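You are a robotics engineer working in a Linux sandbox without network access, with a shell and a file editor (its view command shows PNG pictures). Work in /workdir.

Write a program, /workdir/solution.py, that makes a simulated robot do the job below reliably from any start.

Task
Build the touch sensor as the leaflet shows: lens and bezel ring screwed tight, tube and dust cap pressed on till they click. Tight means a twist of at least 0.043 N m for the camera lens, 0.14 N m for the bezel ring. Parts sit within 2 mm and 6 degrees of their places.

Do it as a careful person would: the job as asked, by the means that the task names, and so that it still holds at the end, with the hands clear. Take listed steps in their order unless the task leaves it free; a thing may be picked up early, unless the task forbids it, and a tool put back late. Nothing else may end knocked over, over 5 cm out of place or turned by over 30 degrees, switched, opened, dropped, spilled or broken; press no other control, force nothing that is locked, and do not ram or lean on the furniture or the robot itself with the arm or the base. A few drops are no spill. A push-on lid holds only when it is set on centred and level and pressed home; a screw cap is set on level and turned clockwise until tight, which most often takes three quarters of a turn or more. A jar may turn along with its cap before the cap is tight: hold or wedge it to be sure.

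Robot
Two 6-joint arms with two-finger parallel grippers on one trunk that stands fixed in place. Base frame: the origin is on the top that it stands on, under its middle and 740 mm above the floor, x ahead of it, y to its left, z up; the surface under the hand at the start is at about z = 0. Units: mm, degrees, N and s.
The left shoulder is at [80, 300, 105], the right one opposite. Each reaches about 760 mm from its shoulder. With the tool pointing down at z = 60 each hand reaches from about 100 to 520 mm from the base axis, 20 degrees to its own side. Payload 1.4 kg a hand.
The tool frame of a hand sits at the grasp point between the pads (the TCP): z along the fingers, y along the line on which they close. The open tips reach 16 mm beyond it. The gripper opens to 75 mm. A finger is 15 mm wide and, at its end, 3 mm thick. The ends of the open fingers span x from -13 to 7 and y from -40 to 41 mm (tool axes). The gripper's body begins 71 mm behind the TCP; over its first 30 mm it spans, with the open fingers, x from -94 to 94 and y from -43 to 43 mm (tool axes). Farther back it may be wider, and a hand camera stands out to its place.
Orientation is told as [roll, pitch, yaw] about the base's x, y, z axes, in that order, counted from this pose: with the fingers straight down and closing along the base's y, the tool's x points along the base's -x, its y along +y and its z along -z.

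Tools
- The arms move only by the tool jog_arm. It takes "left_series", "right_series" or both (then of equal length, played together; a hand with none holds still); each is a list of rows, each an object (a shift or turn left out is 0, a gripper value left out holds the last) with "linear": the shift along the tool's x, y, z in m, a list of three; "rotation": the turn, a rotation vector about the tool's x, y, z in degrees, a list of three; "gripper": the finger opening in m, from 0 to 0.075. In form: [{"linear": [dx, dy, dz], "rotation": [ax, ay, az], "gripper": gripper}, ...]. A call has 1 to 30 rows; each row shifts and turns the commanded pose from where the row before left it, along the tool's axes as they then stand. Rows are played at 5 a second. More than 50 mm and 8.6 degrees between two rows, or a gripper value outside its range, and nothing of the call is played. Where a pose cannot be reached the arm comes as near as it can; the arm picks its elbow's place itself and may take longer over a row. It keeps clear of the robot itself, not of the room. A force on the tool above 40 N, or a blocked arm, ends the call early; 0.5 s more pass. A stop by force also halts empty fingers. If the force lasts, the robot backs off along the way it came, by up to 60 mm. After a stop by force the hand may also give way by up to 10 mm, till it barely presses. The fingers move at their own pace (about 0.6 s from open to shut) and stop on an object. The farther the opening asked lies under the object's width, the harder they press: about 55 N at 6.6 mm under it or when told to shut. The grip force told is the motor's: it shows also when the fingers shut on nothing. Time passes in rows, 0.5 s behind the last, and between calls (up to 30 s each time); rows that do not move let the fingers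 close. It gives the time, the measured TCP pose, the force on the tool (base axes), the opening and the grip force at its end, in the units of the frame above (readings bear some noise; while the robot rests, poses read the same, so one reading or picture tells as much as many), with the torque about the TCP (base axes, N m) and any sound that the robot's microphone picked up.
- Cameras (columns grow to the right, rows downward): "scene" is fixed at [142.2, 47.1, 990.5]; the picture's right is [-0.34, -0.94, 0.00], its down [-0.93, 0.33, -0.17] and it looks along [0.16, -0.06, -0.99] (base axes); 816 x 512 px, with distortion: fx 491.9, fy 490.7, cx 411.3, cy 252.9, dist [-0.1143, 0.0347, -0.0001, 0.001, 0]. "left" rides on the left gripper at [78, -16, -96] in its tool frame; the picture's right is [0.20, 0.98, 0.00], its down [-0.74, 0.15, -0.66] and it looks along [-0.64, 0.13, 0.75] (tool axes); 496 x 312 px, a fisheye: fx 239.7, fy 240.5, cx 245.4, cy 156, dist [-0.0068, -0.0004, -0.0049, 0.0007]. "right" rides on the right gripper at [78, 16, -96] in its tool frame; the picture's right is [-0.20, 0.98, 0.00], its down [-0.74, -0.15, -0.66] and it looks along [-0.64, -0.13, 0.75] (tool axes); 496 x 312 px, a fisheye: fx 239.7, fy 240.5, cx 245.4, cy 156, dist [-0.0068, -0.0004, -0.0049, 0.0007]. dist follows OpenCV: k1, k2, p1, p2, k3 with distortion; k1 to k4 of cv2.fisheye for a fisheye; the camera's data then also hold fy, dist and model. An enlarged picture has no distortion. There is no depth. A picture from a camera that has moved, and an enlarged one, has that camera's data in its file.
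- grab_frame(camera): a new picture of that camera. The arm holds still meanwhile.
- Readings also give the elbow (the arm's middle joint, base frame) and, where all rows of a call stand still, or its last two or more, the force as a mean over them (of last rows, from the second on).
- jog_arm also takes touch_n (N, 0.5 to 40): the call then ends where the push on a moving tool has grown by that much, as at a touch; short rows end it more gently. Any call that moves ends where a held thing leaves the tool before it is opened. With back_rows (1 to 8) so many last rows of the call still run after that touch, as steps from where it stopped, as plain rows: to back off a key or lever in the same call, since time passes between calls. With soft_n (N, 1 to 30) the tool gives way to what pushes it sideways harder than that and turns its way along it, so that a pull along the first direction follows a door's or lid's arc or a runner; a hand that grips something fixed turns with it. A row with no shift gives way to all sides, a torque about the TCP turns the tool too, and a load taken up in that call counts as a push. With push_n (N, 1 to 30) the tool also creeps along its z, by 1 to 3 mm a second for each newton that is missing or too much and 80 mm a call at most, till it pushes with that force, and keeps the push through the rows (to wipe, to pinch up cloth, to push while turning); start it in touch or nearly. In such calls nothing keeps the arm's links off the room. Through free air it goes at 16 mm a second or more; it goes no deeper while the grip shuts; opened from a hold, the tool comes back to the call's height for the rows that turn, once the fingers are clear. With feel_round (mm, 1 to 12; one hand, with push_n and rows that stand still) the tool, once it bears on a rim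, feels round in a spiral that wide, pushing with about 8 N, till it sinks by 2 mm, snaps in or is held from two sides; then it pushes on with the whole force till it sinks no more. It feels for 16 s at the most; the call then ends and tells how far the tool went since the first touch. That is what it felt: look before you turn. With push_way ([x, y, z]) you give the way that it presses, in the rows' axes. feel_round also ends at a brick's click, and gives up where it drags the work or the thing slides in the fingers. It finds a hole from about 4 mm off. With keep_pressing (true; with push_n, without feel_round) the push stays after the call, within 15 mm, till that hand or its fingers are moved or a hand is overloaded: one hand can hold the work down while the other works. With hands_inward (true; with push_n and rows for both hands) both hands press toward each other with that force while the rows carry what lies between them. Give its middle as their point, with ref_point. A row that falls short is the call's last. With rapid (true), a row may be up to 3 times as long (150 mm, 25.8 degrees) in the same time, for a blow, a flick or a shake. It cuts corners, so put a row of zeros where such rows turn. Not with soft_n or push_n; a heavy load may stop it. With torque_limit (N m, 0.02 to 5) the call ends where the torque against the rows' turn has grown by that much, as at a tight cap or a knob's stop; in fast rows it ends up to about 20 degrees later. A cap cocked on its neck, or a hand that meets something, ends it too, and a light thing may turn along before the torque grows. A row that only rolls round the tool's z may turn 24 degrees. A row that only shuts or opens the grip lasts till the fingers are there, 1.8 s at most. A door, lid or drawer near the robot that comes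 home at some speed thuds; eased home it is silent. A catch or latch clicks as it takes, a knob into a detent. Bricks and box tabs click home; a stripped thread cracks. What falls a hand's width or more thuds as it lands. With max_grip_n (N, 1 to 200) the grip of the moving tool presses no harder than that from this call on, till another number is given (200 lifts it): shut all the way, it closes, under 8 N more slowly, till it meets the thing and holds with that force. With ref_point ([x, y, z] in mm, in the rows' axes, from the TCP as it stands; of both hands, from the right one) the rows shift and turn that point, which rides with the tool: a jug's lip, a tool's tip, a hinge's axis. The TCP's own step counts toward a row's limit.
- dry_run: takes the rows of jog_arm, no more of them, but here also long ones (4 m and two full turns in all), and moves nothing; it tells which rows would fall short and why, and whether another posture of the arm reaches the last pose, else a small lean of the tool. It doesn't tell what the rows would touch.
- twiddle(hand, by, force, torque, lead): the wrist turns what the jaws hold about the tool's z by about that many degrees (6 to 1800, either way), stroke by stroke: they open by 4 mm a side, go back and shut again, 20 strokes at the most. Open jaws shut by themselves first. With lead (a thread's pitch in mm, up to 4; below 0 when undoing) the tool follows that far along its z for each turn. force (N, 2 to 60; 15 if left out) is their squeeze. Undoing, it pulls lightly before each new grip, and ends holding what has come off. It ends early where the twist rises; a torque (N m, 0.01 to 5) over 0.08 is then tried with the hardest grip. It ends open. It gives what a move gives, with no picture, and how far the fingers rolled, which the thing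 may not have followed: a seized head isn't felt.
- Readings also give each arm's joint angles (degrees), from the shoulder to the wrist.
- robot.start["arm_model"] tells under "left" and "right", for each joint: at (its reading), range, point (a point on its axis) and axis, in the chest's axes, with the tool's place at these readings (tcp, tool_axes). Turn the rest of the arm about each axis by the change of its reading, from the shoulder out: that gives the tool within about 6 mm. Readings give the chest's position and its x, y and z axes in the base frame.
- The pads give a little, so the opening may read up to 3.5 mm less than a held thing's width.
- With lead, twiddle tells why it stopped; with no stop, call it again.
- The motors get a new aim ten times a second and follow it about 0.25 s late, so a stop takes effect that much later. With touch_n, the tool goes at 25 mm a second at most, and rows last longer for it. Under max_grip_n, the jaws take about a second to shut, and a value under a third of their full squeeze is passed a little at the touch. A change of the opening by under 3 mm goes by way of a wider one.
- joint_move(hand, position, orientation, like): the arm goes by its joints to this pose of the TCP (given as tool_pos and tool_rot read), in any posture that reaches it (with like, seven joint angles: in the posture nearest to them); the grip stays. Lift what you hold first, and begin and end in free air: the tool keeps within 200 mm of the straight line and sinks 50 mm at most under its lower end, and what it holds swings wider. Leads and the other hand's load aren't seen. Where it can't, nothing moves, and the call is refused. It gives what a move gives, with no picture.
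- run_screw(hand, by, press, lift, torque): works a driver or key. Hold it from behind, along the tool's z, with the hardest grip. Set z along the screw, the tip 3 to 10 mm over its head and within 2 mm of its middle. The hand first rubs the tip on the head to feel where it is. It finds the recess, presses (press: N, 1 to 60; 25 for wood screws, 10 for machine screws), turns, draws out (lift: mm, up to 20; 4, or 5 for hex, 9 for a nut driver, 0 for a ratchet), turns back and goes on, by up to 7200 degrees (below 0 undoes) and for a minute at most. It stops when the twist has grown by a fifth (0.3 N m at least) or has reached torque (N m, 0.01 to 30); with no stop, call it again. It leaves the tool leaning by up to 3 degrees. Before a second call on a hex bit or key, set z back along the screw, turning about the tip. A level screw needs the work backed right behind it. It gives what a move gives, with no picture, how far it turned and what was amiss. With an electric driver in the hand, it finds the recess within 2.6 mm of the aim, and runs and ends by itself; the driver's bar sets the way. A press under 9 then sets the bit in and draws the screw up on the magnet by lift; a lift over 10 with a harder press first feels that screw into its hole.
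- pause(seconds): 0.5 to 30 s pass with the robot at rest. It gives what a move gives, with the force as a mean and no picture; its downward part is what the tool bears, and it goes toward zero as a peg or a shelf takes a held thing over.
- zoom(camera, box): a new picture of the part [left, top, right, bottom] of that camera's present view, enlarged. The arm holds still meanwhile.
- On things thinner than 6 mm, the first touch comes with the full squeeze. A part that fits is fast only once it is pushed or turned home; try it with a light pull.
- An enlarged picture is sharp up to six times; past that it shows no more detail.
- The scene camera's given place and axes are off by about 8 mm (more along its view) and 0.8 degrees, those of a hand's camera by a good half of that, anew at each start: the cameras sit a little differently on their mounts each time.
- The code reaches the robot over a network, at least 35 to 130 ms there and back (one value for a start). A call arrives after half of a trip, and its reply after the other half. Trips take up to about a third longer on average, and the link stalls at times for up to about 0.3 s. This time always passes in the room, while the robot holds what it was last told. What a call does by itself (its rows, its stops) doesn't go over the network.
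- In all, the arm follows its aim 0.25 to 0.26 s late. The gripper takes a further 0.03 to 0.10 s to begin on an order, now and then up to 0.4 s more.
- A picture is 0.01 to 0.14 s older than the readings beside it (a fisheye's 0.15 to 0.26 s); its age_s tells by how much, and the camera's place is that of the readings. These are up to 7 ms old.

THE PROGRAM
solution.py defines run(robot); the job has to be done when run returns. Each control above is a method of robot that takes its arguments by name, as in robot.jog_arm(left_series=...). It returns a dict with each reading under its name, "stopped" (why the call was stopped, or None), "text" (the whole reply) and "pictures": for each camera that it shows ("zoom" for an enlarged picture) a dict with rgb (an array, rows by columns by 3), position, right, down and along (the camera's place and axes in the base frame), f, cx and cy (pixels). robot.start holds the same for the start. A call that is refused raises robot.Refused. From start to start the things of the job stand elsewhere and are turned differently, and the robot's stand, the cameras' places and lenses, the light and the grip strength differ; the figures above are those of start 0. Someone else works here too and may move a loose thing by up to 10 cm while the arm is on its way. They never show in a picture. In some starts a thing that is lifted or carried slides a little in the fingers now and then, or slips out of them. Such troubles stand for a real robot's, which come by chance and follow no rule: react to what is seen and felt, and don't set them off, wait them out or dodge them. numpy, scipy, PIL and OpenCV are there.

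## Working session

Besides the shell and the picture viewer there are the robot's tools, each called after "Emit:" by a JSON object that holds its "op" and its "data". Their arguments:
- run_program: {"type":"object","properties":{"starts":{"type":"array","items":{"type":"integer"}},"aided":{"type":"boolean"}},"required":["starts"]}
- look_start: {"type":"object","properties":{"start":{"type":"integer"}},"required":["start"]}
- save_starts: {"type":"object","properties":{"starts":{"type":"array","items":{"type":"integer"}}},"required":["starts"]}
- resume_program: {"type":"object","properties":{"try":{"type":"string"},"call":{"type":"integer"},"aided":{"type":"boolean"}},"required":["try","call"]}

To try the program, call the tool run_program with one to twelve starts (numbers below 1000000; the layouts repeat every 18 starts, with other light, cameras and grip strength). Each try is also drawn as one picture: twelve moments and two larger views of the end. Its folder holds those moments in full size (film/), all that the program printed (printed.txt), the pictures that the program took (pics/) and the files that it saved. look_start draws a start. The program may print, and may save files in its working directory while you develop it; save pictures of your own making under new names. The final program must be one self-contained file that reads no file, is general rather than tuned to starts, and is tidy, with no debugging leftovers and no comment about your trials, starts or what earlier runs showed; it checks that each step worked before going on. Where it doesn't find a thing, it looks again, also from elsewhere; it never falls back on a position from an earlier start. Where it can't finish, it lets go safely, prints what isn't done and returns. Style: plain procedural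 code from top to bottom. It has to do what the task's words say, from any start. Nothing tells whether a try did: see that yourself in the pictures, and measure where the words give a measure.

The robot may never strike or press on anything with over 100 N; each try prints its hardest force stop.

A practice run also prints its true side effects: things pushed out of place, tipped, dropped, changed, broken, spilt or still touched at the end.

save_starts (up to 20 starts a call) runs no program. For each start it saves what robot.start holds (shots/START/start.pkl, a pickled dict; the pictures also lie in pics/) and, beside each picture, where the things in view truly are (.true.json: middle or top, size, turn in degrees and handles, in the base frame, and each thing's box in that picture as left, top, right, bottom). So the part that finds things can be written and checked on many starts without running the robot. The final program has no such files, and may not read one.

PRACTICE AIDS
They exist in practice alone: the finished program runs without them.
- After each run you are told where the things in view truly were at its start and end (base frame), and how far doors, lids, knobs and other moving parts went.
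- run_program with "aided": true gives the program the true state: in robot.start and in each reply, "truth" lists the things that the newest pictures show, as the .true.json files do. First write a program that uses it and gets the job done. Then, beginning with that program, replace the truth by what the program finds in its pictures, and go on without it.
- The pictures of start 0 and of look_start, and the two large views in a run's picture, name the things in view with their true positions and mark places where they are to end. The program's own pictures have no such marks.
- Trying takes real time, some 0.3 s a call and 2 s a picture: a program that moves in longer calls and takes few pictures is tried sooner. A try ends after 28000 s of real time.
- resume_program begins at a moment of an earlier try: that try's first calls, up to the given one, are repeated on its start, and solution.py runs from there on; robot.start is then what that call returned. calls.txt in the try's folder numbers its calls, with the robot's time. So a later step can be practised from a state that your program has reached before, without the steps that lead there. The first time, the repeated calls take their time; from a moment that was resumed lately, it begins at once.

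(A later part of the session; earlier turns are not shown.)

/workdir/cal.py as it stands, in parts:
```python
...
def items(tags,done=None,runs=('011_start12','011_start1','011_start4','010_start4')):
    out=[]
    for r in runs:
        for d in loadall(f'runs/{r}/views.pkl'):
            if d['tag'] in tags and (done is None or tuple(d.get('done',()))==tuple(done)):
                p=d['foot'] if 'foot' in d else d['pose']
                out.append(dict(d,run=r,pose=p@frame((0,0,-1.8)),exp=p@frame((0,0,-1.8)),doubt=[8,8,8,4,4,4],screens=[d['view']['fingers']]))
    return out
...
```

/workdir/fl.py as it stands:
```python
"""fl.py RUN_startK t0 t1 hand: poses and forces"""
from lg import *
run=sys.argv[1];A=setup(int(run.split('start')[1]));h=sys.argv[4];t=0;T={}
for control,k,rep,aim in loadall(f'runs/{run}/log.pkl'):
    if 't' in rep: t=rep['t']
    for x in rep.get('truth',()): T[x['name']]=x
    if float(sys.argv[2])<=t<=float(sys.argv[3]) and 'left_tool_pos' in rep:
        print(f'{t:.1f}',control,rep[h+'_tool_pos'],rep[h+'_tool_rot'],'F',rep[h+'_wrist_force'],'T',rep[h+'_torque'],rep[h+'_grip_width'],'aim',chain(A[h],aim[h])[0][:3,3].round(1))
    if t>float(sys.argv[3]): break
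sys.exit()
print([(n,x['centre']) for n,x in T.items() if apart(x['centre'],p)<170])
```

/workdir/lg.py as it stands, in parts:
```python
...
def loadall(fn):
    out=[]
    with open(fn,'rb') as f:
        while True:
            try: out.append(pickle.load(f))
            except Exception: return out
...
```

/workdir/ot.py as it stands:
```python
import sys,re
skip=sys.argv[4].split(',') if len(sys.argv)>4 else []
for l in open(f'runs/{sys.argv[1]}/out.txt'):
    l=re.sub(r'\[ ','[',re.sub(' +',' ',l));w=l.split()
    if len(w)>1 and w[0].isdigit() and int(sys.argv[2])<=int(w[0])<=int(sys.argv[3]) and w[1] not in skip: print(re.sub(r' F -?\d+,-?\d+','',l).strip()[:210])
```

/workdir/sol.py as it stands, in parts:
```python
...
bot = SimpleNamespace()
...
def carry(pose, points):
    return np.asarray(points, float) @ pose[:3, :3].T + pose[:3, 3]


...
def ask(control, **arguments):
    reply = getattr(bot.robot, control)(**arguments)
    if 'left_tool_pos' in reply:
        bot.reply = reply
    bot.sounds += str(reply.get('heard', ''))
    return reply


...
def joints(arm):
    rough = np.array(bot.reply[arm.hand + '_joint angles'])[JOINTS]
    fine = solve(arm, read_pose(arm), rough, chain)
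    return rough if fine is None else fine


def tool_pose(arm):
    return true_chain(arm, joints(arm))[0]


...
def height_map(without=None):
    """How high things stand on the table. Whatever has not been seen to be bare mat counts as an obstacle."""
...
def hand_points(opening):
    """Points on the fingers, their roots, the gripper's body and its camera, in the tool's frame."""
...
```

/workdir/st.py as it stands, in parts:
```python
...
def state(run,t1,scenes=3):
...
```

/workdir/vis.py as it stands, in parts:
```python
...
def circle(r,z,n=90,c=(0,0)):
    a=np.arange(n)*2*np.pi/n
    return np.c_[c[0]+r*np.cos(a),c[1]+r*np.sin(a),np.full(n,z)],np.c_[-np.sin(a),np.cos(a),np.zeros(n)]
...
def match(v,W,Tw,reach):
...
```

View /workdir/runs/027_start2005/film.png

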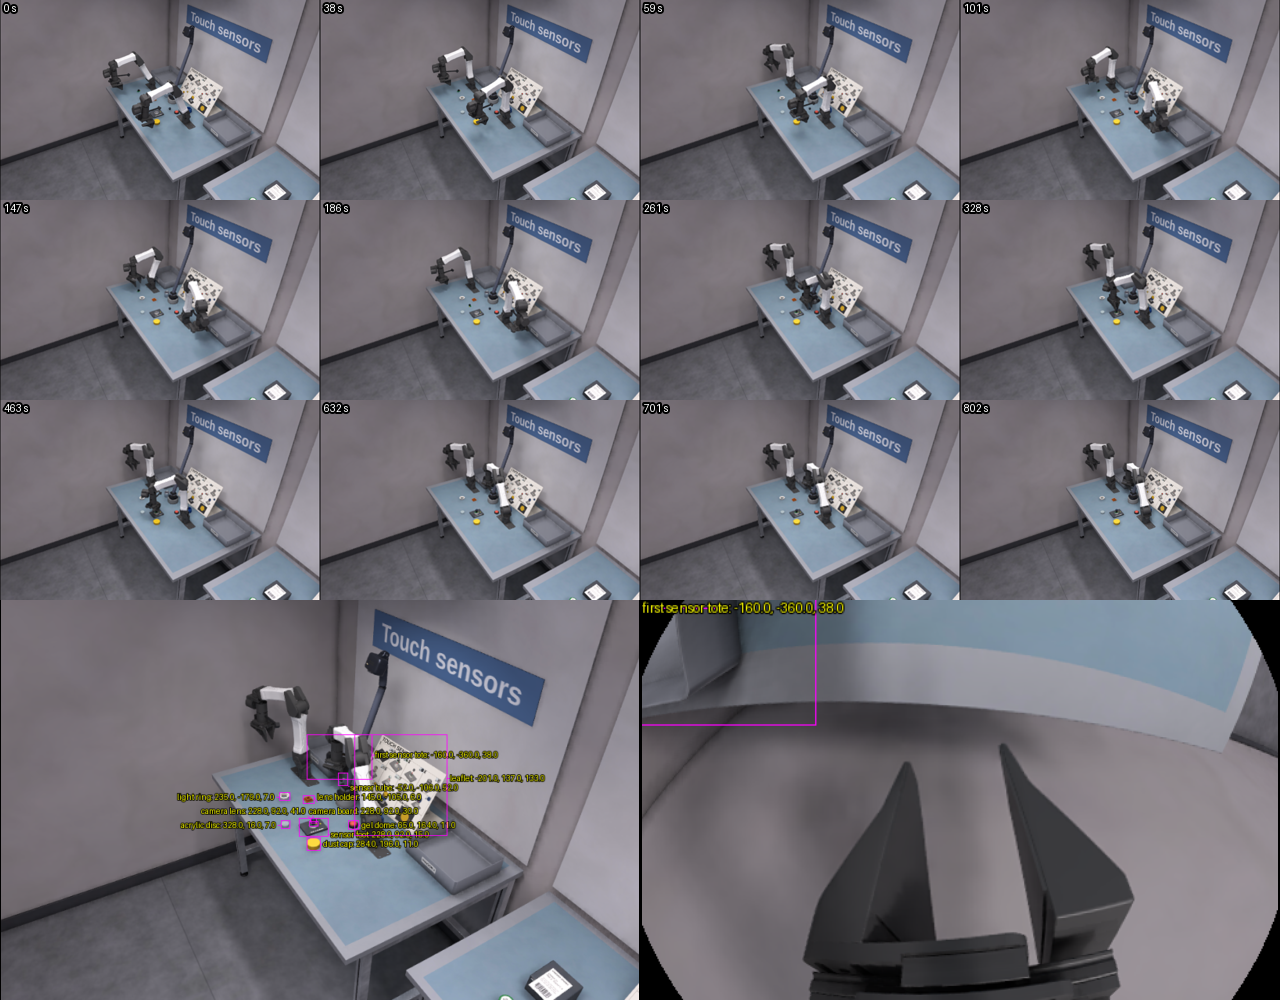

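```bash
cd /workdir; cat > zs.py <<'EOF'
import sys,glob,re,numpy as np
np.set_printoptions(precision=1,suppress=True,linewidth=200)
for f in sorted(glob.glob(f'runs/{sys.argv[1]}_start*/out.txt')):
    part=None;D={}
    for l in open(f):
        if '=====' in l: part=l.split()[2]
        m=re.match(r'\d+ turn (\S+) (\S+) (\S+) \[(.*?)\] \[(.*?)\]',l)
        if m: D.setdefault(part,[]).append([float(m[2])]+list(map(float,m[4].split()))+list(map(float,m[5].split(','))))
    s=f.split('/')[1]
    for p,d in D.items():
        d=np.array(d);s+=f" | {p} n{len(d)} z {d[:,3].min():.1f}..{d[:,3].max():.1f} xy {np.hypot(d[:,1],d[:,2]).max():.1f} tilt {np.hypot(d[:,4],d[:,5]).max():.1f} fz {d[:,9].mean():.1f} T {d[-2,0]:.2f},{d[-1,0]:.2f} mx {d[:-3,0].max():.2f}"
    print(s)
EOF
python zs.py 027; cat sm.py | head -30
```

```text
027_start2005 | lens n57 z -0.3..1.6 xy 4.5 tilt 2.1 fz 1.0 T 0.12,0.22 mx 0.08
027_start2011 | lens n57 z -2.2..0.8 xy 3.5 tilt 3.8 fz 1.0 T 0.18,0.18 mx 0.07 | bezel n57 z -2.8..0.5 xy 2.5 tilt 1.6 fz 4.2 T 0.52,0.45 mx 0.09
027_start2012 | lens n57 z -2.3..1.1 xy 2.4 tilt 2.8 fz 0.8 T 0.20,0.16 mx 0.08 | bezel n57 z -3.1..-0.2 xy 2.4 tilt 2.2 fz 4.5 T 0.42,0.35 mx 0.10
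027_start2013 | lens n57 z -1.5..1.5 xy 3.4 tilt 2.4 fz 0.9 T 0.13,0.12 mx 0.09 | bezel n57 z -3.3..1.3 xy 3.2 tilt 1.7 fz 4.0 T 0.27,0.48 mx 0.08
027_start2014 | lens n57 z -2.7..0.3 xy 3.4 tilt 1.6 fz 0.8 T 0.22,0.18 mx 0.07 | bezel n57 z -2.9..-0.2 xy 3.0 tilt 2.9 fz 4.6 T 0.27,0.26 mx 0.09
027_start2015 | lens n58 z -2.6..0.9 xy 3.8 tilt 2.5 fz 0.8 T 0.17,0.21 mx 0.11 | bezel n56 z -3.6..-0.9 xy 1.7 tilt 2.2 fz 4.7 T 0.43,0.38 mx 0.09
027_start2016 | lens n57 z -2.1..3.0 xy 3.5 tilt 2.1 fz 0.6 T 0.23,0.18 mx 0.08 | bezel n56 z -3.0..0.5 xy 2.8 tilt 1.8 fz 3.9 T 0.23,0.30 mx 0.09
027_start2017 | lens n57 z -2.6..2.1 xy 4.5 tilt 2.5 fz 0.9 T 0.25,0.21 mx 0.08 | bezel n57 z -3.2..1.0 xy 2.8 tilt 2.2 fz 4.5 T 0.24,0.30 mx 0.10
027_start2018 | lens n38 z -0.2..9.7 xy 6.9 tilt 1.8 fz 0.3 T 0.02,0.02 mx 0.06
027_start2019 | lens n57 z -3.3..0.9 xy 3.6 tilt 1.8 fz 0.7 T 0.11,0.21 mx 0.08 | bezel n57 z -3.7..-0.3 xy 2.4 tilt 3.5 fz 4.0 T 0.24,0.53 mx 0.10
027_start2020 | lens n57 z -2.0..1.6 xy 2.9 tilt 2.1 fz 1.0 T 0.25,0.19 mx 0.08 | bezel n56 z -1.8..0.5 xy 1.9 tilt 1.8 fz 4.4 T 0.22,0.26 mx 0.09
027_start2021 | lens n57 z -2.4..0.8 xy 2.9 tilt 1.8 fz 1.2 T 0.24,0.22 mx 0.09 | bezel n57 z -2.4..0.4 xy 2.2 tilt 1.5 fz 4.3 T 0.35,0.49 mx 0.09
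"""sm.py RUN: one-line-per-event summary of all starts in a run"""
import sys,glob,re
for f in sorted(glob.glob(f'/workdir/runs/{sys.argv[1]}*/out.txt')):
    o=[];press=0;g=0;turn=[];st=0
    def flush():
        global press,g,turn,st
        if g: o.append(f'g{g}p{press}s{st}')
        if turn: o.append(f'turn{len(turn)}:{max(turn[:-2],default=0):.2f}/{turn[-1]:.2f}')
        press=g=st=0;turn=[]
    for l in open(f):
        l=re.sub(' +',' ',l);w=l.split()
        if len(w)<2: continue
        if not w[0].isdigit(): o.append('\n   !'+l.strip()[:150]);continue
        if w[1]=='=====': flush();o.append(f'| {w[2]}@{w[0]}')
        elif w[1]=='gauge': g+=1
        elif w[1]=='pressed': press+=1
        elif w[1]=='settled': st+=int(w[2])
        elif w[1]=='turn': turn.append(float(w[3]))
        elif w[1]=='set': o.append('relay' if w[3]!='foot' else 'footmove')
        elif w[1]=='inspect' and w[2]!='foot': m=re.findall(r'-?[\d.]+',l.split(w[2],1)[1]);flush();o.append(f'[{m[2]} {m[4]}]')
        elif w[1]=='MOVED': o.append(f'<moved {w[3]}@{w[0]}>')
        elif w[1] in('PRINT','REFUSED') or (w[1]=='NOTE' and 'stopped' in l): flush();o.append(f'\n   *{w[0]} '+' '.join(w[2:])[:130]+'\n   ')
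        elif w[1]=='END': flush();o.append(f'END {w[0]} real {w[3]}')
    print(f.split('/')[-2],' '.join(o))
```

```bash
cd /workdir; python sm.py 027 | cut -c1-600 | grep -v "missed the lens" | grep -v '^ *$'; python ot.py 027_start2014 36 100 scene,candidate,mark | grep -v "dry_run" | cut -c1-250|head -30;  python ot.py 027_start2015 440 480 scene,candidate,mark | grep -v "dry_run" | cut -c1-250|head -30
```

```text
027_start2005 
   *131 not found: bezel
    | board@131 relay g2p1s14 [1.2 0.66] | lens@248 g2p1s8 [-1.2 0.58] turn57:0.08/0.22 | tube@486 <moved tube@505> 
   *505 tube: the tube is no longer where it was seen | -51,-103 z0 y65 t0 F 228,92 y178
   *539 tube: the left hand cannot put the tube on | -51,-104 z19 y65 t0 F 228,92 y178
    relay relay relay relay relay 
   *539 tube: the tube cannot be put down | -52,-106 z27 y65 t1 F 228,92 y178
    relay 
   *539 overtime | -52,-106 z27 y65 t1 F 228,92 y178
    END 539 real 2701.00
027_start2011 | board@23 g3p1s17 [-3.5 0.60] | lens@128 g2p1s5 [-0.3 0.56] turn57:0.08/0.18 | tube@369 g4p4s12 | ring@444 g2p1s6 [-0.1 0.58] | disc@482 g2p1s4 [0.3 0.56] | dome@534 g2p1s5 [0. 0.69] | bezel@575 g3p1s15 [-0.3 0.59] turn57:0.20/0.45 | cap@817 g2p4s7 
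   *881 The touch sensor is built. | rel 0.0,0.0 z79 y-2 t0 F 160,12 y-31
    END 881 real 925.55
027_start2012 | board@24 g2p1s11 [-0.2 0.64] | lens@121 g2p1s6 [-0.6 0.59] turn57:0.08/0.16 | tube@346 g3p2s5 | ring@392 g2p3s12 [-0.4 0.56] | disc@452 g2p2s10 [-0.2 0.48] | dome@503 g2p1s4 [-0.4 0.67] | bezel@554 
   *576 jog_arm ['stopped in row 11 (right hand): the held thing left the tool; the commanded pose is now the measured one'] | 227,-253 z0
   *576 bezel: the bezel has slipped out | 227,-253 z0 y118 t0 F 205,-39 y-146
    g3p1s1 [-0.1 0.59] turn57:0.19/0.35 | cap@816 g2p4s6 
   *874 The touch sensor is built. | rel 0.0,0.0 z79 y-67 t0 F 205,-39 y-146
    END 874 real 960.27
027_start2013 | board@24 g2p1s4 [0.1 0.66] | lens@78 relay g2p1s7 [-0.4 0.56] turn57:0.09/0.12 | tube@353 g3p2s7 | ring@402 g2p2s8 [-0.4 0.67] | disc@452 g2p2s14 [0.3 0.58] | dome@509 g2p2s4 [-0.3 0.65] | bezel@551 g3p1s4 [-1.2 0.61] turn57:0.15/0.48 | cap@786 g2p4s4 
   *843 The touch sensor is built. | rel 0.0,0.0 z79 y110 t0 F 305,-64 y-103
    END 843 real 893.01
027_start2014 | board@24 
   *76 board: a move fell short | 131,354 z0 y26 t0 F 268,55 y12
    relay g2p1s4 [0.2 0.67] | lens@213 g2p1s6 [-0.1 0.56] turn57:0.07/0.18 | tube@447 g3p2s5 | ring@494 g3p1s8 [-0.4 0.65] | disc@543 g2p1s3 [0.2 0.61] | dome@581 g2p1s4 [-3.2 0.67] | bezel@622 g3p1s9 [-0.3 0.59] turn57:0.09/0.26 | cap@861 g3p4s6 
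   *928 The touch sensor is built. | rel 0.0,0.0 z79 y57 t0 F 268,55 y11
    END 928 real 1117.62
027_start2015 | board@98 relay g2p1s4 [-0.2 0.70] | lens@191 g2p1s5 [-0.3 0.59] turn58:0.11/0.21 | tube@427 
   *458 tube: a move fell short | 27,-136 z33 y-163 t0 F 237,-153 y-83
    relay g3p2s8 | ring@528 relay g2p1s6 [-0.2 0.65] | disc@632 g2p1s5 [-0.3 0.52] | dome@683 g2p1s2 [-0.4 0.64] | bezel@729 g4p1s10 [-0.3 0.56] turn56:0.12/0.38 | cap@985 g2p4s5 
   *1044 The touch sensor is built. | rel 0.0,0.0 z79 y44 t0 F 238,-152 y-86
    END 1044 real 1155.00
027_start2016 | board@24 g6p9s32 [0.1 0.63] | lens@178 g2p2s4 [-0.5 0.58] turn57:0.08/0.18 | tube@405 g3p2s11 | ring@455 g2p1s3 [-0.2 0.54] | disc@495 g2p1s7 [-0.1 0.51] | dome@549 g2p1s3 [-0.4 0.65] | bezel@587 
   *609 jog_arm ['stopped in row 15 (right hand): the held thing left the tool; the commanded pose is now the measured one'] | 297,-130 z0
   *609 bezel: the bezel has slipped out | 297,-130 z0 y179 t0 F 175,-51 y4
   *644 jog_arm ['stopped in row 12 (right hand): the held thing left the tool; the commanded pose is now the measured one'] | 211,-155 z-
   *644 bezel: the bezel has slipped out | 211,-155 z-10 y57 t90 F 174,-51 y4
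    <moved ring@645> relay <moved ring@708> g3p1s7 [0.2 0.59] turn56:0.09/0.30 | cap@948 g2p4s2 
   *1007 The touch sensor is built. | rel 0.0,0.0 z79 y162 t0 F 174,-51 y4
    END 1007 real 1087.20
027_start2017 | board@25 relay g2p1s8 [-0.3 0.66] | lens@129 g2p1s3 [-0.5 0.56] turn57:0.08/0.21 | tube@379 g3p3s15 | ring@443 g2p2s2 [-0.5 0.53] | disc@487 g2p1s7 [-1.7 0.62] | dome@546 g2p1s5 [-0.3 0.68] | bezel@591 relay g3p1s6 [-0.4 0.62] turn57:0.10/0.30 | cap@893 g2p5s5 
   *957 The touch sensor is built. | rel 0.0,0.0 z79 y123 t0 F 163,-70 y-134
    END 957 real 994.15
027_start2018 | board@95 relay g2p1s4 [-1.3 0.64] | lens@194 g2p1s8 [-0.4 0.56] <moved lens@371> turn38:0.06/0.02 
    <moved board@425> <moved lens@425> 
   *990 Not done: lens, tube, ring, disc, dome, bezel, cap | 353,-49 z-1 y-177 t91 F 279,-73 y133
    END 990 real 758.54
027_start2019 | board@24 relay g2p1s7 [-0.1 0.63] | lens@112 relay g2p2s16 [-0.7 0.56] turn57:0.08/0.21 | tube@401 g3p2s5 | ring@448 relay g2p1s6 [-0.4 0.63] | disc@542 g2p1s11 [-0.1 0.56] | dome@588 g2p1s7 [-0.1 0.65] | bezel@636 relay g3p1s6 [-1. 0.56] turn57:0.15/0.53 | cap@926 g2p4s5 
   *983 The touch sensor is built. | rel 0.0,0.0 z79 y45 t0 F 297,-56 y18
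    END 983 real 1020.02
027_start2020 | board@23 relay g2p1s5 [-0.7 0.61] | lens@108 g2p1s2 [-0.5 0.54] turn57:0.09/0.19 | tube@337 g3p2s8 | ring@387 g3p1s6 [-0.5 0.57] | disc@427 g2p1s5 [-0.3 0.50] | dome@465 relay g2p1s9 [-0.7 0.66] | bezel@559 g3p1s9 [-0. 0.51] turn56:0.09/0.26 | cap@793 relay g2p4s7 
   *903 The touch sensor is built. | rel 0.0,0.0 z79 y136 t0 F 137,86 y-1
    END 903 real 952.69
027_start2021 | board@25 relay g2p1s7 [-0.1 0.66] | lens@160 g2p1s7 [-0.3 0.55] turn57:0.09/0.22 | tube@396 g3p3s17 | ring@469 g2p1s12 [-0.3 0.64] | disc@518 g2p1s5 [-0.2 0.57] | dome@571 g2p1s4 [-0.9 0.67] | bezel@614 g3p1s6 [-0.1 0.58] turn57:0.19/0.49 | cap@857 g2p4s11 
   *923 The touch sensor is built. | rel 0.0,0.0 z79 y21 t0 F 224,-49 y23
    END 923 real 963.94
38 grasp board left cost 28.09 twist 15.38 lean -33 margin 4 4 rows 10 | 131,354 z0 y26 t0 y12
50 recognise board 14 [-4.7 16.9 19.1 0.5 0.4 0.4] 0.23 #9 | 131,354 z0 y26 t0 y12
50 recognise board 14 [-1.7 1.6 -3.8 0.6 -1.1 0.9] 0.54 #10 | 131,354 z0 y26 t0 y12
62 grasp board left cost 20.74 twist -65.51 lean -12 margin 4 4 rows 16 | 131,354 z0 y26 t0 y12
70 recognise board 14 [1. -4.6 -1.8 0.9 -1.3 0.1] 0.51 #11 | 131,354 z0 y26 t0 y12
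74 NOTE jog_arm ["left hand out of reach, approached as far as the arm can: row 5 (row 5: the arm would meet the robot's body; short by 14.0 mm and 0.0 degrees)"] | 131,354 z0 y26 t0 y12
74 recognise board 8 [-2. -0.8 2.8 -0.5 0. -0.1] 0.47 #12 | 131,354 z0 y26 t0 y12
76 NOTE jog_arm ["left hand out of reach, approached as far as the arm can: row 2 (row 2: the arm would meet the robot's body; short by 7.0 mm and 1.0 degrees)"] | 131,354 z0 y26 t0 y12
76 PRINT board: a move fell short | 131,354 z0 y26 t0 y12
81 foot spot [263.6 47.5] 1 [264. 48.] 4.00 104.68 | 131,354 z0 y26 t0 y12
92 grasp board left cost 34.21 twist 23.59 lean -33 margin 4 4 rows 19 | 131,354 z0 y26 t0 y12
440 recognise tube 14 [-1.2 5.3 4.1 1.2 0.2 0.1] 0.58 #45 | 23,-154 z0 y-162 t0 y-83
443 recognise tube 8 [-1. 0.1 -0.2 0.2 0.2 -0. ] 0.58 #46 | 23,-154 z0 y-162 t0 y-83
445 recognise tube 5 [-0. -0.3 -0.5 0. -0.1 0.1] 0.57 #47 | 23,-154 z0 y-162 t0 y-83
451 settled 5 [-2.1 2.5 -1.2 1. 0.4 0.2] | 23,-154 z0 y-162 t0 y-83
453 closed tube 47.70 | 24,-154 z0 y-162 t0 y-83
454 held tube [2.7 -0.9 0.7 -0.2 -0.4 -0. ] 0.60 #48 | 24,-154 z24 y-162 t1 y-83
457 NOTE jog_arm ["right hand out of reach, approached as far as the arm can: row 4 (row 4: the arm would meet the robot's body; short by 18.0 mm and 1.0 degrees)"] | 27,-137 z32 y-163 t0 y-83
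458 PRINT tube: a move fell short | 27,-136 z33 y-163 t0 y-83
458 set aside tube [84. -88.] 0.51 | 27,-136 z33 y-163 t0 y-83
468 put down tube 2.45 tilt 0.00 twist -15.13 | 82,-84 z0 y-167 t1 y-83
473 foot spot [241. -153.2] 1 [216. -68.] 3.59 108.00 | 82,-85 z0 y-167 t0 y-83
475 grasp tube right cost 1.59 twist -15.00 lean 0 margin 7 0 rows 4 | 82,-85 z0 y-167 t0 y-83
479 lying tube [84.6 -88.3 0. ] 0 1.47 0.62 #49 | 82,-85 z0 y-167 t0 y-83
479 lying tube [92. -78. 0.] 0 1.41 0.54 #50 | 82,-85 z0 y-167 t0 y-83
479 lying tube [104. -6. 0.] 0 0.44 0.13 #51 | 82,-85 z0 y-167 t0 y-83
479 lying tube [84.6 -88.3 0. ] 180 178.57 0.50 #52 | 82,-85 z0 y-167 t0 y-83
479 lying tube [92. -78. 0.] 180 178.64 0.49 #53 | 82,-85 z0 y-167 t0 y-83
479 lying tube [104. -6. 0.] 180 179.45 0.15 | 82,-85 z0 y-167 t0 y-83
```

```bash
cd /workdir; cat > tt.py <<'EOF'
# when did non-job things move
from lg import *
import glob
for f in sorted(glob.glob(f'runs/{sys.argv[1]}*/log.pkl')):
    T={};t=0
    for c,k,rep,aim in loadall(f):
        t=rep.get('t',t)
        if 'left_tool_pos' in rep: last=rep
        for x in rep.get('truth',()):
            if any(w in x['name'] for w in('tote','leaflet','holder','tin')):
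                o=T.get(x['name'])
                if o and np.abs(np.subtract(o[0],x['centre'])).max()>=2: print(f.split('/')[1],x['name'],o,x['centre'],t)
                T[x['name']]=(x['centre'],t)
EOF
python tt.py 027; python ot.py 027_start2016 560 680 scene,candidate,mark,held,settled,gauge,sunk | grep -v "dry_run" | cut -c1-200|head -50
```

```text
027_start2016 second sensor tote ([560.0, -460.0, 38.0], 704.3) [563.0, -461.0, 38.0] 706.6
560 recognise dome 5 [-0.8 1.5 0.1 0.2 0. 0. ] 0.62 #87 | 285,-178 z0 y111 t0 y4
563 closed dome 41.20 | 286,-178 z0 y111 t0 y4
570 recognise foot 14 [-1. 2.7 1.6 0.2 -0. 0. ] 0.61 #89 | rel -0.1,-1.0 z93 y148 t0 y4
582 pressed 2 [0.7 0.8 71.5] [-0.1, 1.6, 3.6] None | rel 0.1,1.0 z72 y148 t2 y4
587 recognise foot 12 [0.2 -1.1 0.8 -0.3 0.2 0.1] 0.58 #94 | rel 0.1,1.0 z72 y148 t0 y4
587 inspect dome [0.2 0.4 -0.4] 0.69 0.65 #95 | rel 0.1,1.0 z72 y148 t0 y4
587 ===== bezel | 463,-118 z0 y176 t0 y4
587 foot spot [178.4 -51.8] 0 [180. -52.] 3.01 132.66 | 463,-118 z0 y176 t0 y4
587 grasp bezel right cost 3.53 twist 75.00 lean 0 margin 7 0 rows 18 | 463,-118 z0 y176 t0 y4
595 recognise bezel 14 [-1.4 -7.3 0.3 0.1 -1.1 -0. ] 0.55 #96 | 463,-118 z0 y176 t0 y4
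598 recognise bezel 8 [-0.3 -1.3 -1.3 -0.5 -0.1 -0. ] 0.55 #97 | 463,-118 z0 y176 t0 y4
600 recognise bezel 5 [-1. 0.6 -0.1 0.1 0.3 -0. ] 0.59 #98 | 463,-118 z0 y176 t0 y4
603 closed bezel 56.00 | 462,-118 z0 y176 t0 y4
609 NOTE jog_arm ['stopped in row 15 (right hand): the held thing left the tool; the commanded pose is now the measured one'] | 297,-130 z0 y179 t0 y4
609 PRINT bezel: the bezel has slipped out | 297,-130 z0 y179 t0 y4
620 recognise bezel 12 [2.1 -1.6 -1.2 0.1 0.1 -0. ] 0.53 #100 | 297,-130 z0 y179 t0 y4
620 foot spot [178.4 -51.8] 0 [180. -52.] 3.01 120.70 | 297,-130 z0 y179 t0 y4
622 grasp bezel right cost 2.25 twist -0.00 lean 0 margin 7 0 rows 23 | 297,-130 z0 y179 t0 y4
630 lying bezel [304. -133.4 0. ] 0 0.23 0.54 #101 | 297,-130 z0 y179 t0 y4
630 lying bezel [270. -148. 0.] 0 1.67 0.16 #102 | 297,-130 z0 y179 t0 y4
630 lying bezel [342. -120. 0.] 0 0.68 0.11 #103 | 297,-130 z0 y179 t0 y4
630 lying bezel [304. -133.4 0. ] 180 178.84 0.34 #104 | 297,-130 z0 y179 t0 y4
630 lying bezel [270. -148. 0.] 180 179.32 0.16 | 297,-130 z0 y179 t0 y4
630 lying bezel [342. -120. 0.] 180 179.09 0.13 | 297,-130 z0 y179 t0 y4
633 recognise bezel 8 [0.7 0.9 -0.6 -0. -0.3 0. ] 0.55 #105 | 297,-130 z0 y179 t0 y4
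635 recognise bezel 5 [-1.1 0.3 -0.1 0. -0. 0. ] 0.57 #106 | 297,-130 z0 y179 t0 y4
638 closed bezel 56.50 | 297,-130 z0 y179 t0 y4
644 NOTE jog_arm ['stopped in row 12 (right hand): the held thing left the tool; the commanded pose is now the measured one'] | 211,-155 z-10 y57 t90 y4
644 PRINT bezel: the bezel has slipped out | 211,-155 z-10 y57 t90 y4
645 MOVED bezel ring [211.0, -155.0, 29.0] [194.0, -182.0, 29.0] 90 | 211,-155 z-10 y57 t90 y4
654 recognise bezel 12 [-0.4 -5.7 -3.7 0. 0. -0. ] 0.24 #108 | 191,-186 z-6 y-123 t90 y4
654 recognise bezel 12 [10.1 11.1 -1.9 -0. -0. 0. ] 0.16 #109 | 191,-186 z-6 y-123 t90 y4
654 recognise bezel 12 [-4.2 -11.1 1.2 0. -0. 0. ] 0.14 #110 | 191,-186 z-6 y-123 t90 y4
654 recognise bezel 12 [-11.5 9.6 -2.6 -0.1 -0. -0. ] 0.17 #111 | 191,-186 z-6 y-123 t90 y4
654 foot spot [178.4 -51.8] 0 [180. -52.] 3.01 115.15 | 191,-186 z-6 y-123 t90 y4
657 grasp bezel right cost 2.01 twist 0.00 lean 0 margin 7 0 rows 24 | 191,-186 z-6 y-123 t90 y4
664 lying bezel [198. -192. 0.] 0 0.94 0.24 #112 | 191,-186 z-6 y-123 t90 y4
664 lying bezel [208. -186. 0.] 0 0.45 0.22 #113 | 191,-186 z-6 y-123 t90 y4
664 lying bezel [186. -218. 0.] 0 0.38 0.19 #114 | 191,-186 z-6 y-123 t90 y4
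664 lying bezel [198. -192. 0.] 180 179.15 0.19 | 191,-186 z-6 y-123 t90 y4
664 lying bezel [208. -186. 0.] 180 179.07 0.13 | 191,-186 z-6 y-123 t90 y4
664 lying bezel [186. -218. 0.] 180 179.35 0.17 | 191,-186 z-6 y-123 t90 y4
664 lying bezel [198. -192. 0.] 90 89.96 0.35 #115 | 191,-186 z-6 y-123 t90 y4
664 lying bezel [208. -186. 0.] 90 90.14 0.34 #116 | 191,-186 z-6 y-123 t90 y4
664 lying bezel [186. -218. 0.] 90 96.34 0.21 | 191,-186 z-6 y-123 t90 y4
664 lying bezel [198. -192. 0.] 30 45.30 0.13 | 191,-186 z-6 y-123 t90 y4
664 lying bezel [208. -186. 0.] 30 42.85 0.11 | 191,-186 z-6 y-123 t90 y4
664 lying bezel [186. -218. 0.] 30 36.38 0.16 | 191,-186 z-6 y-123 t90 y4
664 lying bezel [198. -192. 0.] 60 69.16 0.19 | 191,-186 z-6 y-123 t90 y4
664 lying bezel [208. -186. 0.] 60 60.89 0.11 | 191,-186 z-6 y-123 t90 y4
```

```bash
cd /workdir; python ot.py 027_start2016 665 730 scene,candidate,mark,settled,gauge,sunk,lying | grep -v "dry_run" | cut -c1-200|head -50; python fl.py 027_start2016 698 710 right | cut -c1-200; python ot.py 027_start2016 85 178 scene,candidate,mark,held | grep -v "dry_run" | cut -c1-200|head -50
```

```text
689 recognise bezel 8 [0.6 -0. -0. -0.1 -0.1 -0.2] 0.61 #121 | 191,-186 z-6 y-123 t90 y4
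692 recognise bezel 5 [-0.5 -0.5 -0.4 -0. -0. -0. ] 0.61 #122 | 191,-186 z-6 y-123 t90 y4
697 closed bezel 55.50 | 191,-185 z-6 y-123 t90 y4
698 held bezel [0.2 0.8 -0.1 -0.1 -0.1 -0.3] 0.64 #123 | 191,-186 z15 y-123 t90 y4
698 set aside bezel [280. -212.] 0.55 | 191,-186 z15 y-123 t90 y4
707 NOTE jog_arm ['the right forearm leant on something, up to 15 N'] | 277,-207 z10 y-66 t27 y4
707 put down bezel 10.87 tilt 24.21 twist -73.08 | 277,-207 z10 y-66 t27 y4
708 NOTE jog_arm ['the right forearm leant on something, up to 16 N'] | 277,-207 z10 y-66 t27 y4
708 MOVED bezel ring [277.0, -207.0, 42.0] [299.0, -225.0, 17.0] 0 | 277,-207 z10 y-66 t27 y4
708 NOTE jog_arm ['the right forearm leant on something, up to 5 N'] | 299,-225 z0 y-62 t0 y4
711 foot spot [178.4 -51.8] 0 [180. -52.] 3.01 132.66 | 299,-225 z0 y-62 t0 y4
711 grasp bezel right cost 1.83 twist 0.00 lean 0 margin 7 0 rows 17 | 299,-225 z0 y-62 t0 y4
718 grasp bezel right cost 1.92 twist 0.00 lean 0 margin 7 0 rows 3 | 299,-225 z0 y-62 t0 y4
726 recognise bezel 8 [0.1 0.4 -0.5 0.1 -0.1 0. ] 0.57 #133 | 299,-225 z0 y-62 t0 y4
728 recognise bezel 5 [-0.5 1.2 0.1 -0. -0.1 0. ] 0.59 #134 | 299,-225 z0 y-62 t0 y4
698.2 jog_arm [191.9, -179.7, 60.4] [1.9, -22.3, -38.7] F [0.1, 0.2, -2.0] T [0.01, -0.03, 0.01] 55.5 aim [ 192.3 -178.7   40.9]
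699.3 joint_move [191.8, -179.7, 60.3] [1.8, -22.3, -38.7] F [0.0, 0.1, -0.7] T [0.02, 0.01, 0.0] 55.5 aim [ 193.7 -177.4   66.9]
703.5 jog_arm [278.9, -213.8, 54.8] [0.3, 42.2, -53.2] F [0.5, -0.2, -0.1] T [-0.04, 0.04, -0.01] 55.5 aim [ 191.7 -180.    60.4]
704.3 joint_move [278.9, -213.6, 54.9] [0.2, 42.1, -53.1] F [0.3, 0.5, -0.2] T [0.02, 0.0, 0.03] 55.5 aim [ 278.3 -212.4   52. ]
706.6 jog_arm [283.9, -214.1, 44.9] [2.4, 40.7, -51.7] F [-0.9, -0.1, 2.6] T [-0.05, 0.1, 0.01] 55.5 aim [ 278.6 -213.9   54.7]
707.6 jog_arm [284.0, -213.8, 46.1] [2.6, 40.5, -51.5] F [0.2, 0.2, 0.3] T [0.01, 0.04, -0.01] 55.5 aim [ 277.7 -212.    26.1]
708.5 jog_arm [284.0, -213.7, 46.2] [2.6, 40.5, -51.5] F [-0.5, -0.9, 0.8] T [0.0, 0.0, 0.02] 74.6 aim [ 284.6 -214.3   45.5]
86 settled 1 [-0.3 -0.3 -1.2 -0.1 -0.6 -0.2] | 309,174 z0 y-80 t0 y6
88 closed board 15.70 | 309,174 z0 y-80 t0 y6
98 recognise foot 14 [-1.7 -2. 2.6 -0.1 0.1 5.6] 0.47 #17 | rel 1.0,-0.1 z45 y0 t1 y6
100 gauge [-1.2 -0.6 38.4] [1.4 0. -0.6 -0.1 0.1 0. ] 0.42 #19 | rel -1.1,-0.9 z35 y5 t2 y6
106 settled 6 [0.2 -0. 0. -0.2 0.1 0.1] | rel -0.3,-3.0 z32 y5 t1 y6
106 gauge [-0.3 -1.2 33. ] [0.3 0.6 0.5 0.1 0. 0.1] 0.42 #21 | rel -0.3,-3.0 z32 y5 t1 y6
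108 settled 1 [-0.1 0.3 0.8 -0.3 0.6 0.1] | rel -0.2,-2.0 z32 y5 t1 y6
111 sunk [-0.3 -0.3 29.6] 3 | rel -0.2,-2.0 z30 y5 t1 y6
114 pressed 2 [0.2 -0.1 29.1] [0.8, -1.5, 5.1] None | rel -1.2,-1.9 z30 y5 t1 y6
117 pressed 4 [-0.3 -0. 28.8] [1.0, -1.4, 6.8] None | rel -1.2,-1.9 z30 y5 t1 y6
121 gauge [-1.4 0. 31.8] [1.6 0.5 0.4 -0. -0.1 0.1] 0.46 #23 | rel -1.1,-0.9 z31 y5 t1 y6
126 settled 5 [0.2 -0.2 0.3 -0.3 0. -0. ] | rel 0.9,-1.1 z34 y5 t1 y6
126 gauge [0.6 -0.2 33.8] [-0.5 -0.5 -0.6 -0.1 -0.1 -0. ] 0.45 #25 | rel 0.9,-1.1 z34 y5 t1 y6
134 settled 8 [-0.1 -0.2 0.7 -0.1 0. 0. ] | rel 0.8,-2.1 z33 y5 t0 y6
138 sunk [0.1 0.1 29.1] 4 | rel 0.9,-1.1 z30 y5 t1 y6
140 pressed 2 [0.5 0.2 29.4] [0.8, -1.0, 4.9] None | rel 0.9,-1.1 z30 y5 t1 y6
143 pressed 4 [0.3 0.3 29.1] [0.4, -0.7, 6.4] None | rel 0.9,-1.1 z30 y5 t1 y6
148 gauge [0.7 -0.1 32.5] [0.5 0.6 0.6 0. 0. 0.1] 0.45 #27 | rel 0.9,-1.1 z32 y5 t1 y6
153 settled 6 [0.7 -0.2 0.3 -0.1 -0.1 0. ] | rel 0.8,-2.1 z33 y5 t1 y6
153 gauge [1.9 -0.6 33.6] [-1.2 -0.1 -0.4 -0.1 0.1 -0.1] 0.42 #29 | rel 0.8,-2.1 z33 y5 t1 y6
157 sunk [1. 0.5 28.8] 4 | rel 0.9,-1.1 z30 y5 t1 y6
160 pressed 2 [0.9 0. 29. ] [0.2, -1.2, 5.9] None | rel 0.9,-1.1 z30 y5 t1 y6
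163 pressed 4 [1.5 0.3 28.7] [-0.6, -0.9, 7.9] None | rel 0.9,-1.1 z30 y5 t1 y6
166 pressed 7 [1.3 0.6 28.4] [-0.3, 0.0, 10.0] None | rel 0.9,-1.1 z30 y5 t1 y6
169 pressed 10 [1.7 1. 28. ] [0.3, -0.3, 12.3] None | rel 0.9,-1.1 z30 y5 t1 y6
173 pressed 2 [-0.2 1.4 20.7] [-0.3, -0.7, 2.9] None | rel 0.0,0.0 z22 y5 t0 y6
178 recognise foot 12 [0.6 0.8 -1. -0.6 -0.1 0.1] 0.48 #30 | rel 0.0,0.0 z22 y5 t0 y6
178 inspect board [-0. 0.1 0.1] 0.93 0.63 #31 | rel 0.0,0.0 z22 y5 t0 y6
178 ===== lens | 112,124 z0 y-34 t0 y6
178 foot spot [179.8 -51.6] 0 [180. -52.] 3.00 84.78 | 112,124 z0 y-34 t0 y6
178 grasp lens left cost 2.24 twist 0.00 lean 0 margin 7 0 rows 20 | 112,124 z0 y-34 t0 y6
```

```bash
cd /workdir; ls runs/027_start2016/film; python - <<'EOF'
from st import *
import sol
A,T=state('027_start2016',706.7)
for n in T:
    if 'tote' in n or 'leaf' in n: print(T[n])
a=A['right'];print(joints(a),bot.reply['right_elbow']);tool=tool_pose(a);print(tool)
P=carry(tool,hand_points(55));print(P[-29:].round())
H=height_map();im=cv2.cvtColor(np.uint8(H*2),8)
for p in P: cv2.circle(im,(int((p[1]+680)/4),int((p[0]+220)/4)),1,(0,0,255),-1)
cv2.imwrite('pics/m.png',cv2.resize(im,None,fx=3,fy=3,interpolation=0))
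EOF
```

```text
00_0s.png
01_42s.png
02_82s.png
03_134s.png
04_187s.png
05_263s.png
06_367s.png
07_504s.png
08_654s.png
09_769s.png
10_900s.png
11_1007s.png
{'name': 'first sensor tote', 'centre': [560.0, 460.0, 38.0], 'size': [300.0, 260.0, 75.0], 'yaw': -90.0, 'tilt': 0, 'foot_top_z': [0.0, 75.0]}
{'name': 'second sensor tote', 'centre': [563.0, -461.0, 38.0], 'size': [300.0, 260.0, 75.0], 'yaw': -91.0, 'tilt': 0, 'foot_top_z': [0.0, 75.0]}
{'name': 'leaflet', 'centre': [634.0, -14.0, 133.0], 'size': [420.0, 193.0, 265.0], 'yaw': -85.0, 'tilt': 0, 'foot_top_z': [0.0, 265.0]}
[ -5.49  25.11 111.59  72.33  60.05  39.17] [190.0, -313.6, 344.2]
[[  -0.5     0.77   -0.39  286.02]
 [   0.58    0.63    0.51 -217.29]
 [   0.64    0.02   -0.77   44.29]
 [   0.      0.      0.      1.  ]]
[[ 328. -335.   38.]
 [ 345. -321.   38.]
 [ 361. -308.   39.]
 [ 377. -295.   39.]
 [ 394. -281.   40.]
 [ 316. -321.   53.]
 [ 333. -307.   53.]
 [ 349. -294.   54.]
 [ 365. -281.   54.]
 [ 382. -267.   55.]
 [ 301. -304.   72.]
 [ 318. -290.   73.]
 [ 334. -277.   73.]
 [ 350. -263.   74.]
 [ 367. -249.   74.]
 [ 281. -281.   98.]
 [ 298. -267.   98.]
 [ 314. -253.   99.]
 [ 330. -240.   99.]
 [ 347. -226.  100.]
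 [ 280. -257.  138.]
 [ 301. -240.  139.]
 [ 323. -222.  140.]
 [ 259. -232.  146.]
 [ 281. -214.  147.]
 [ 302. -197.  147.]
 [ 247. -218.  161.]
 [ 269. -200.  162.]
 [ 290. -183.  163.]]
```

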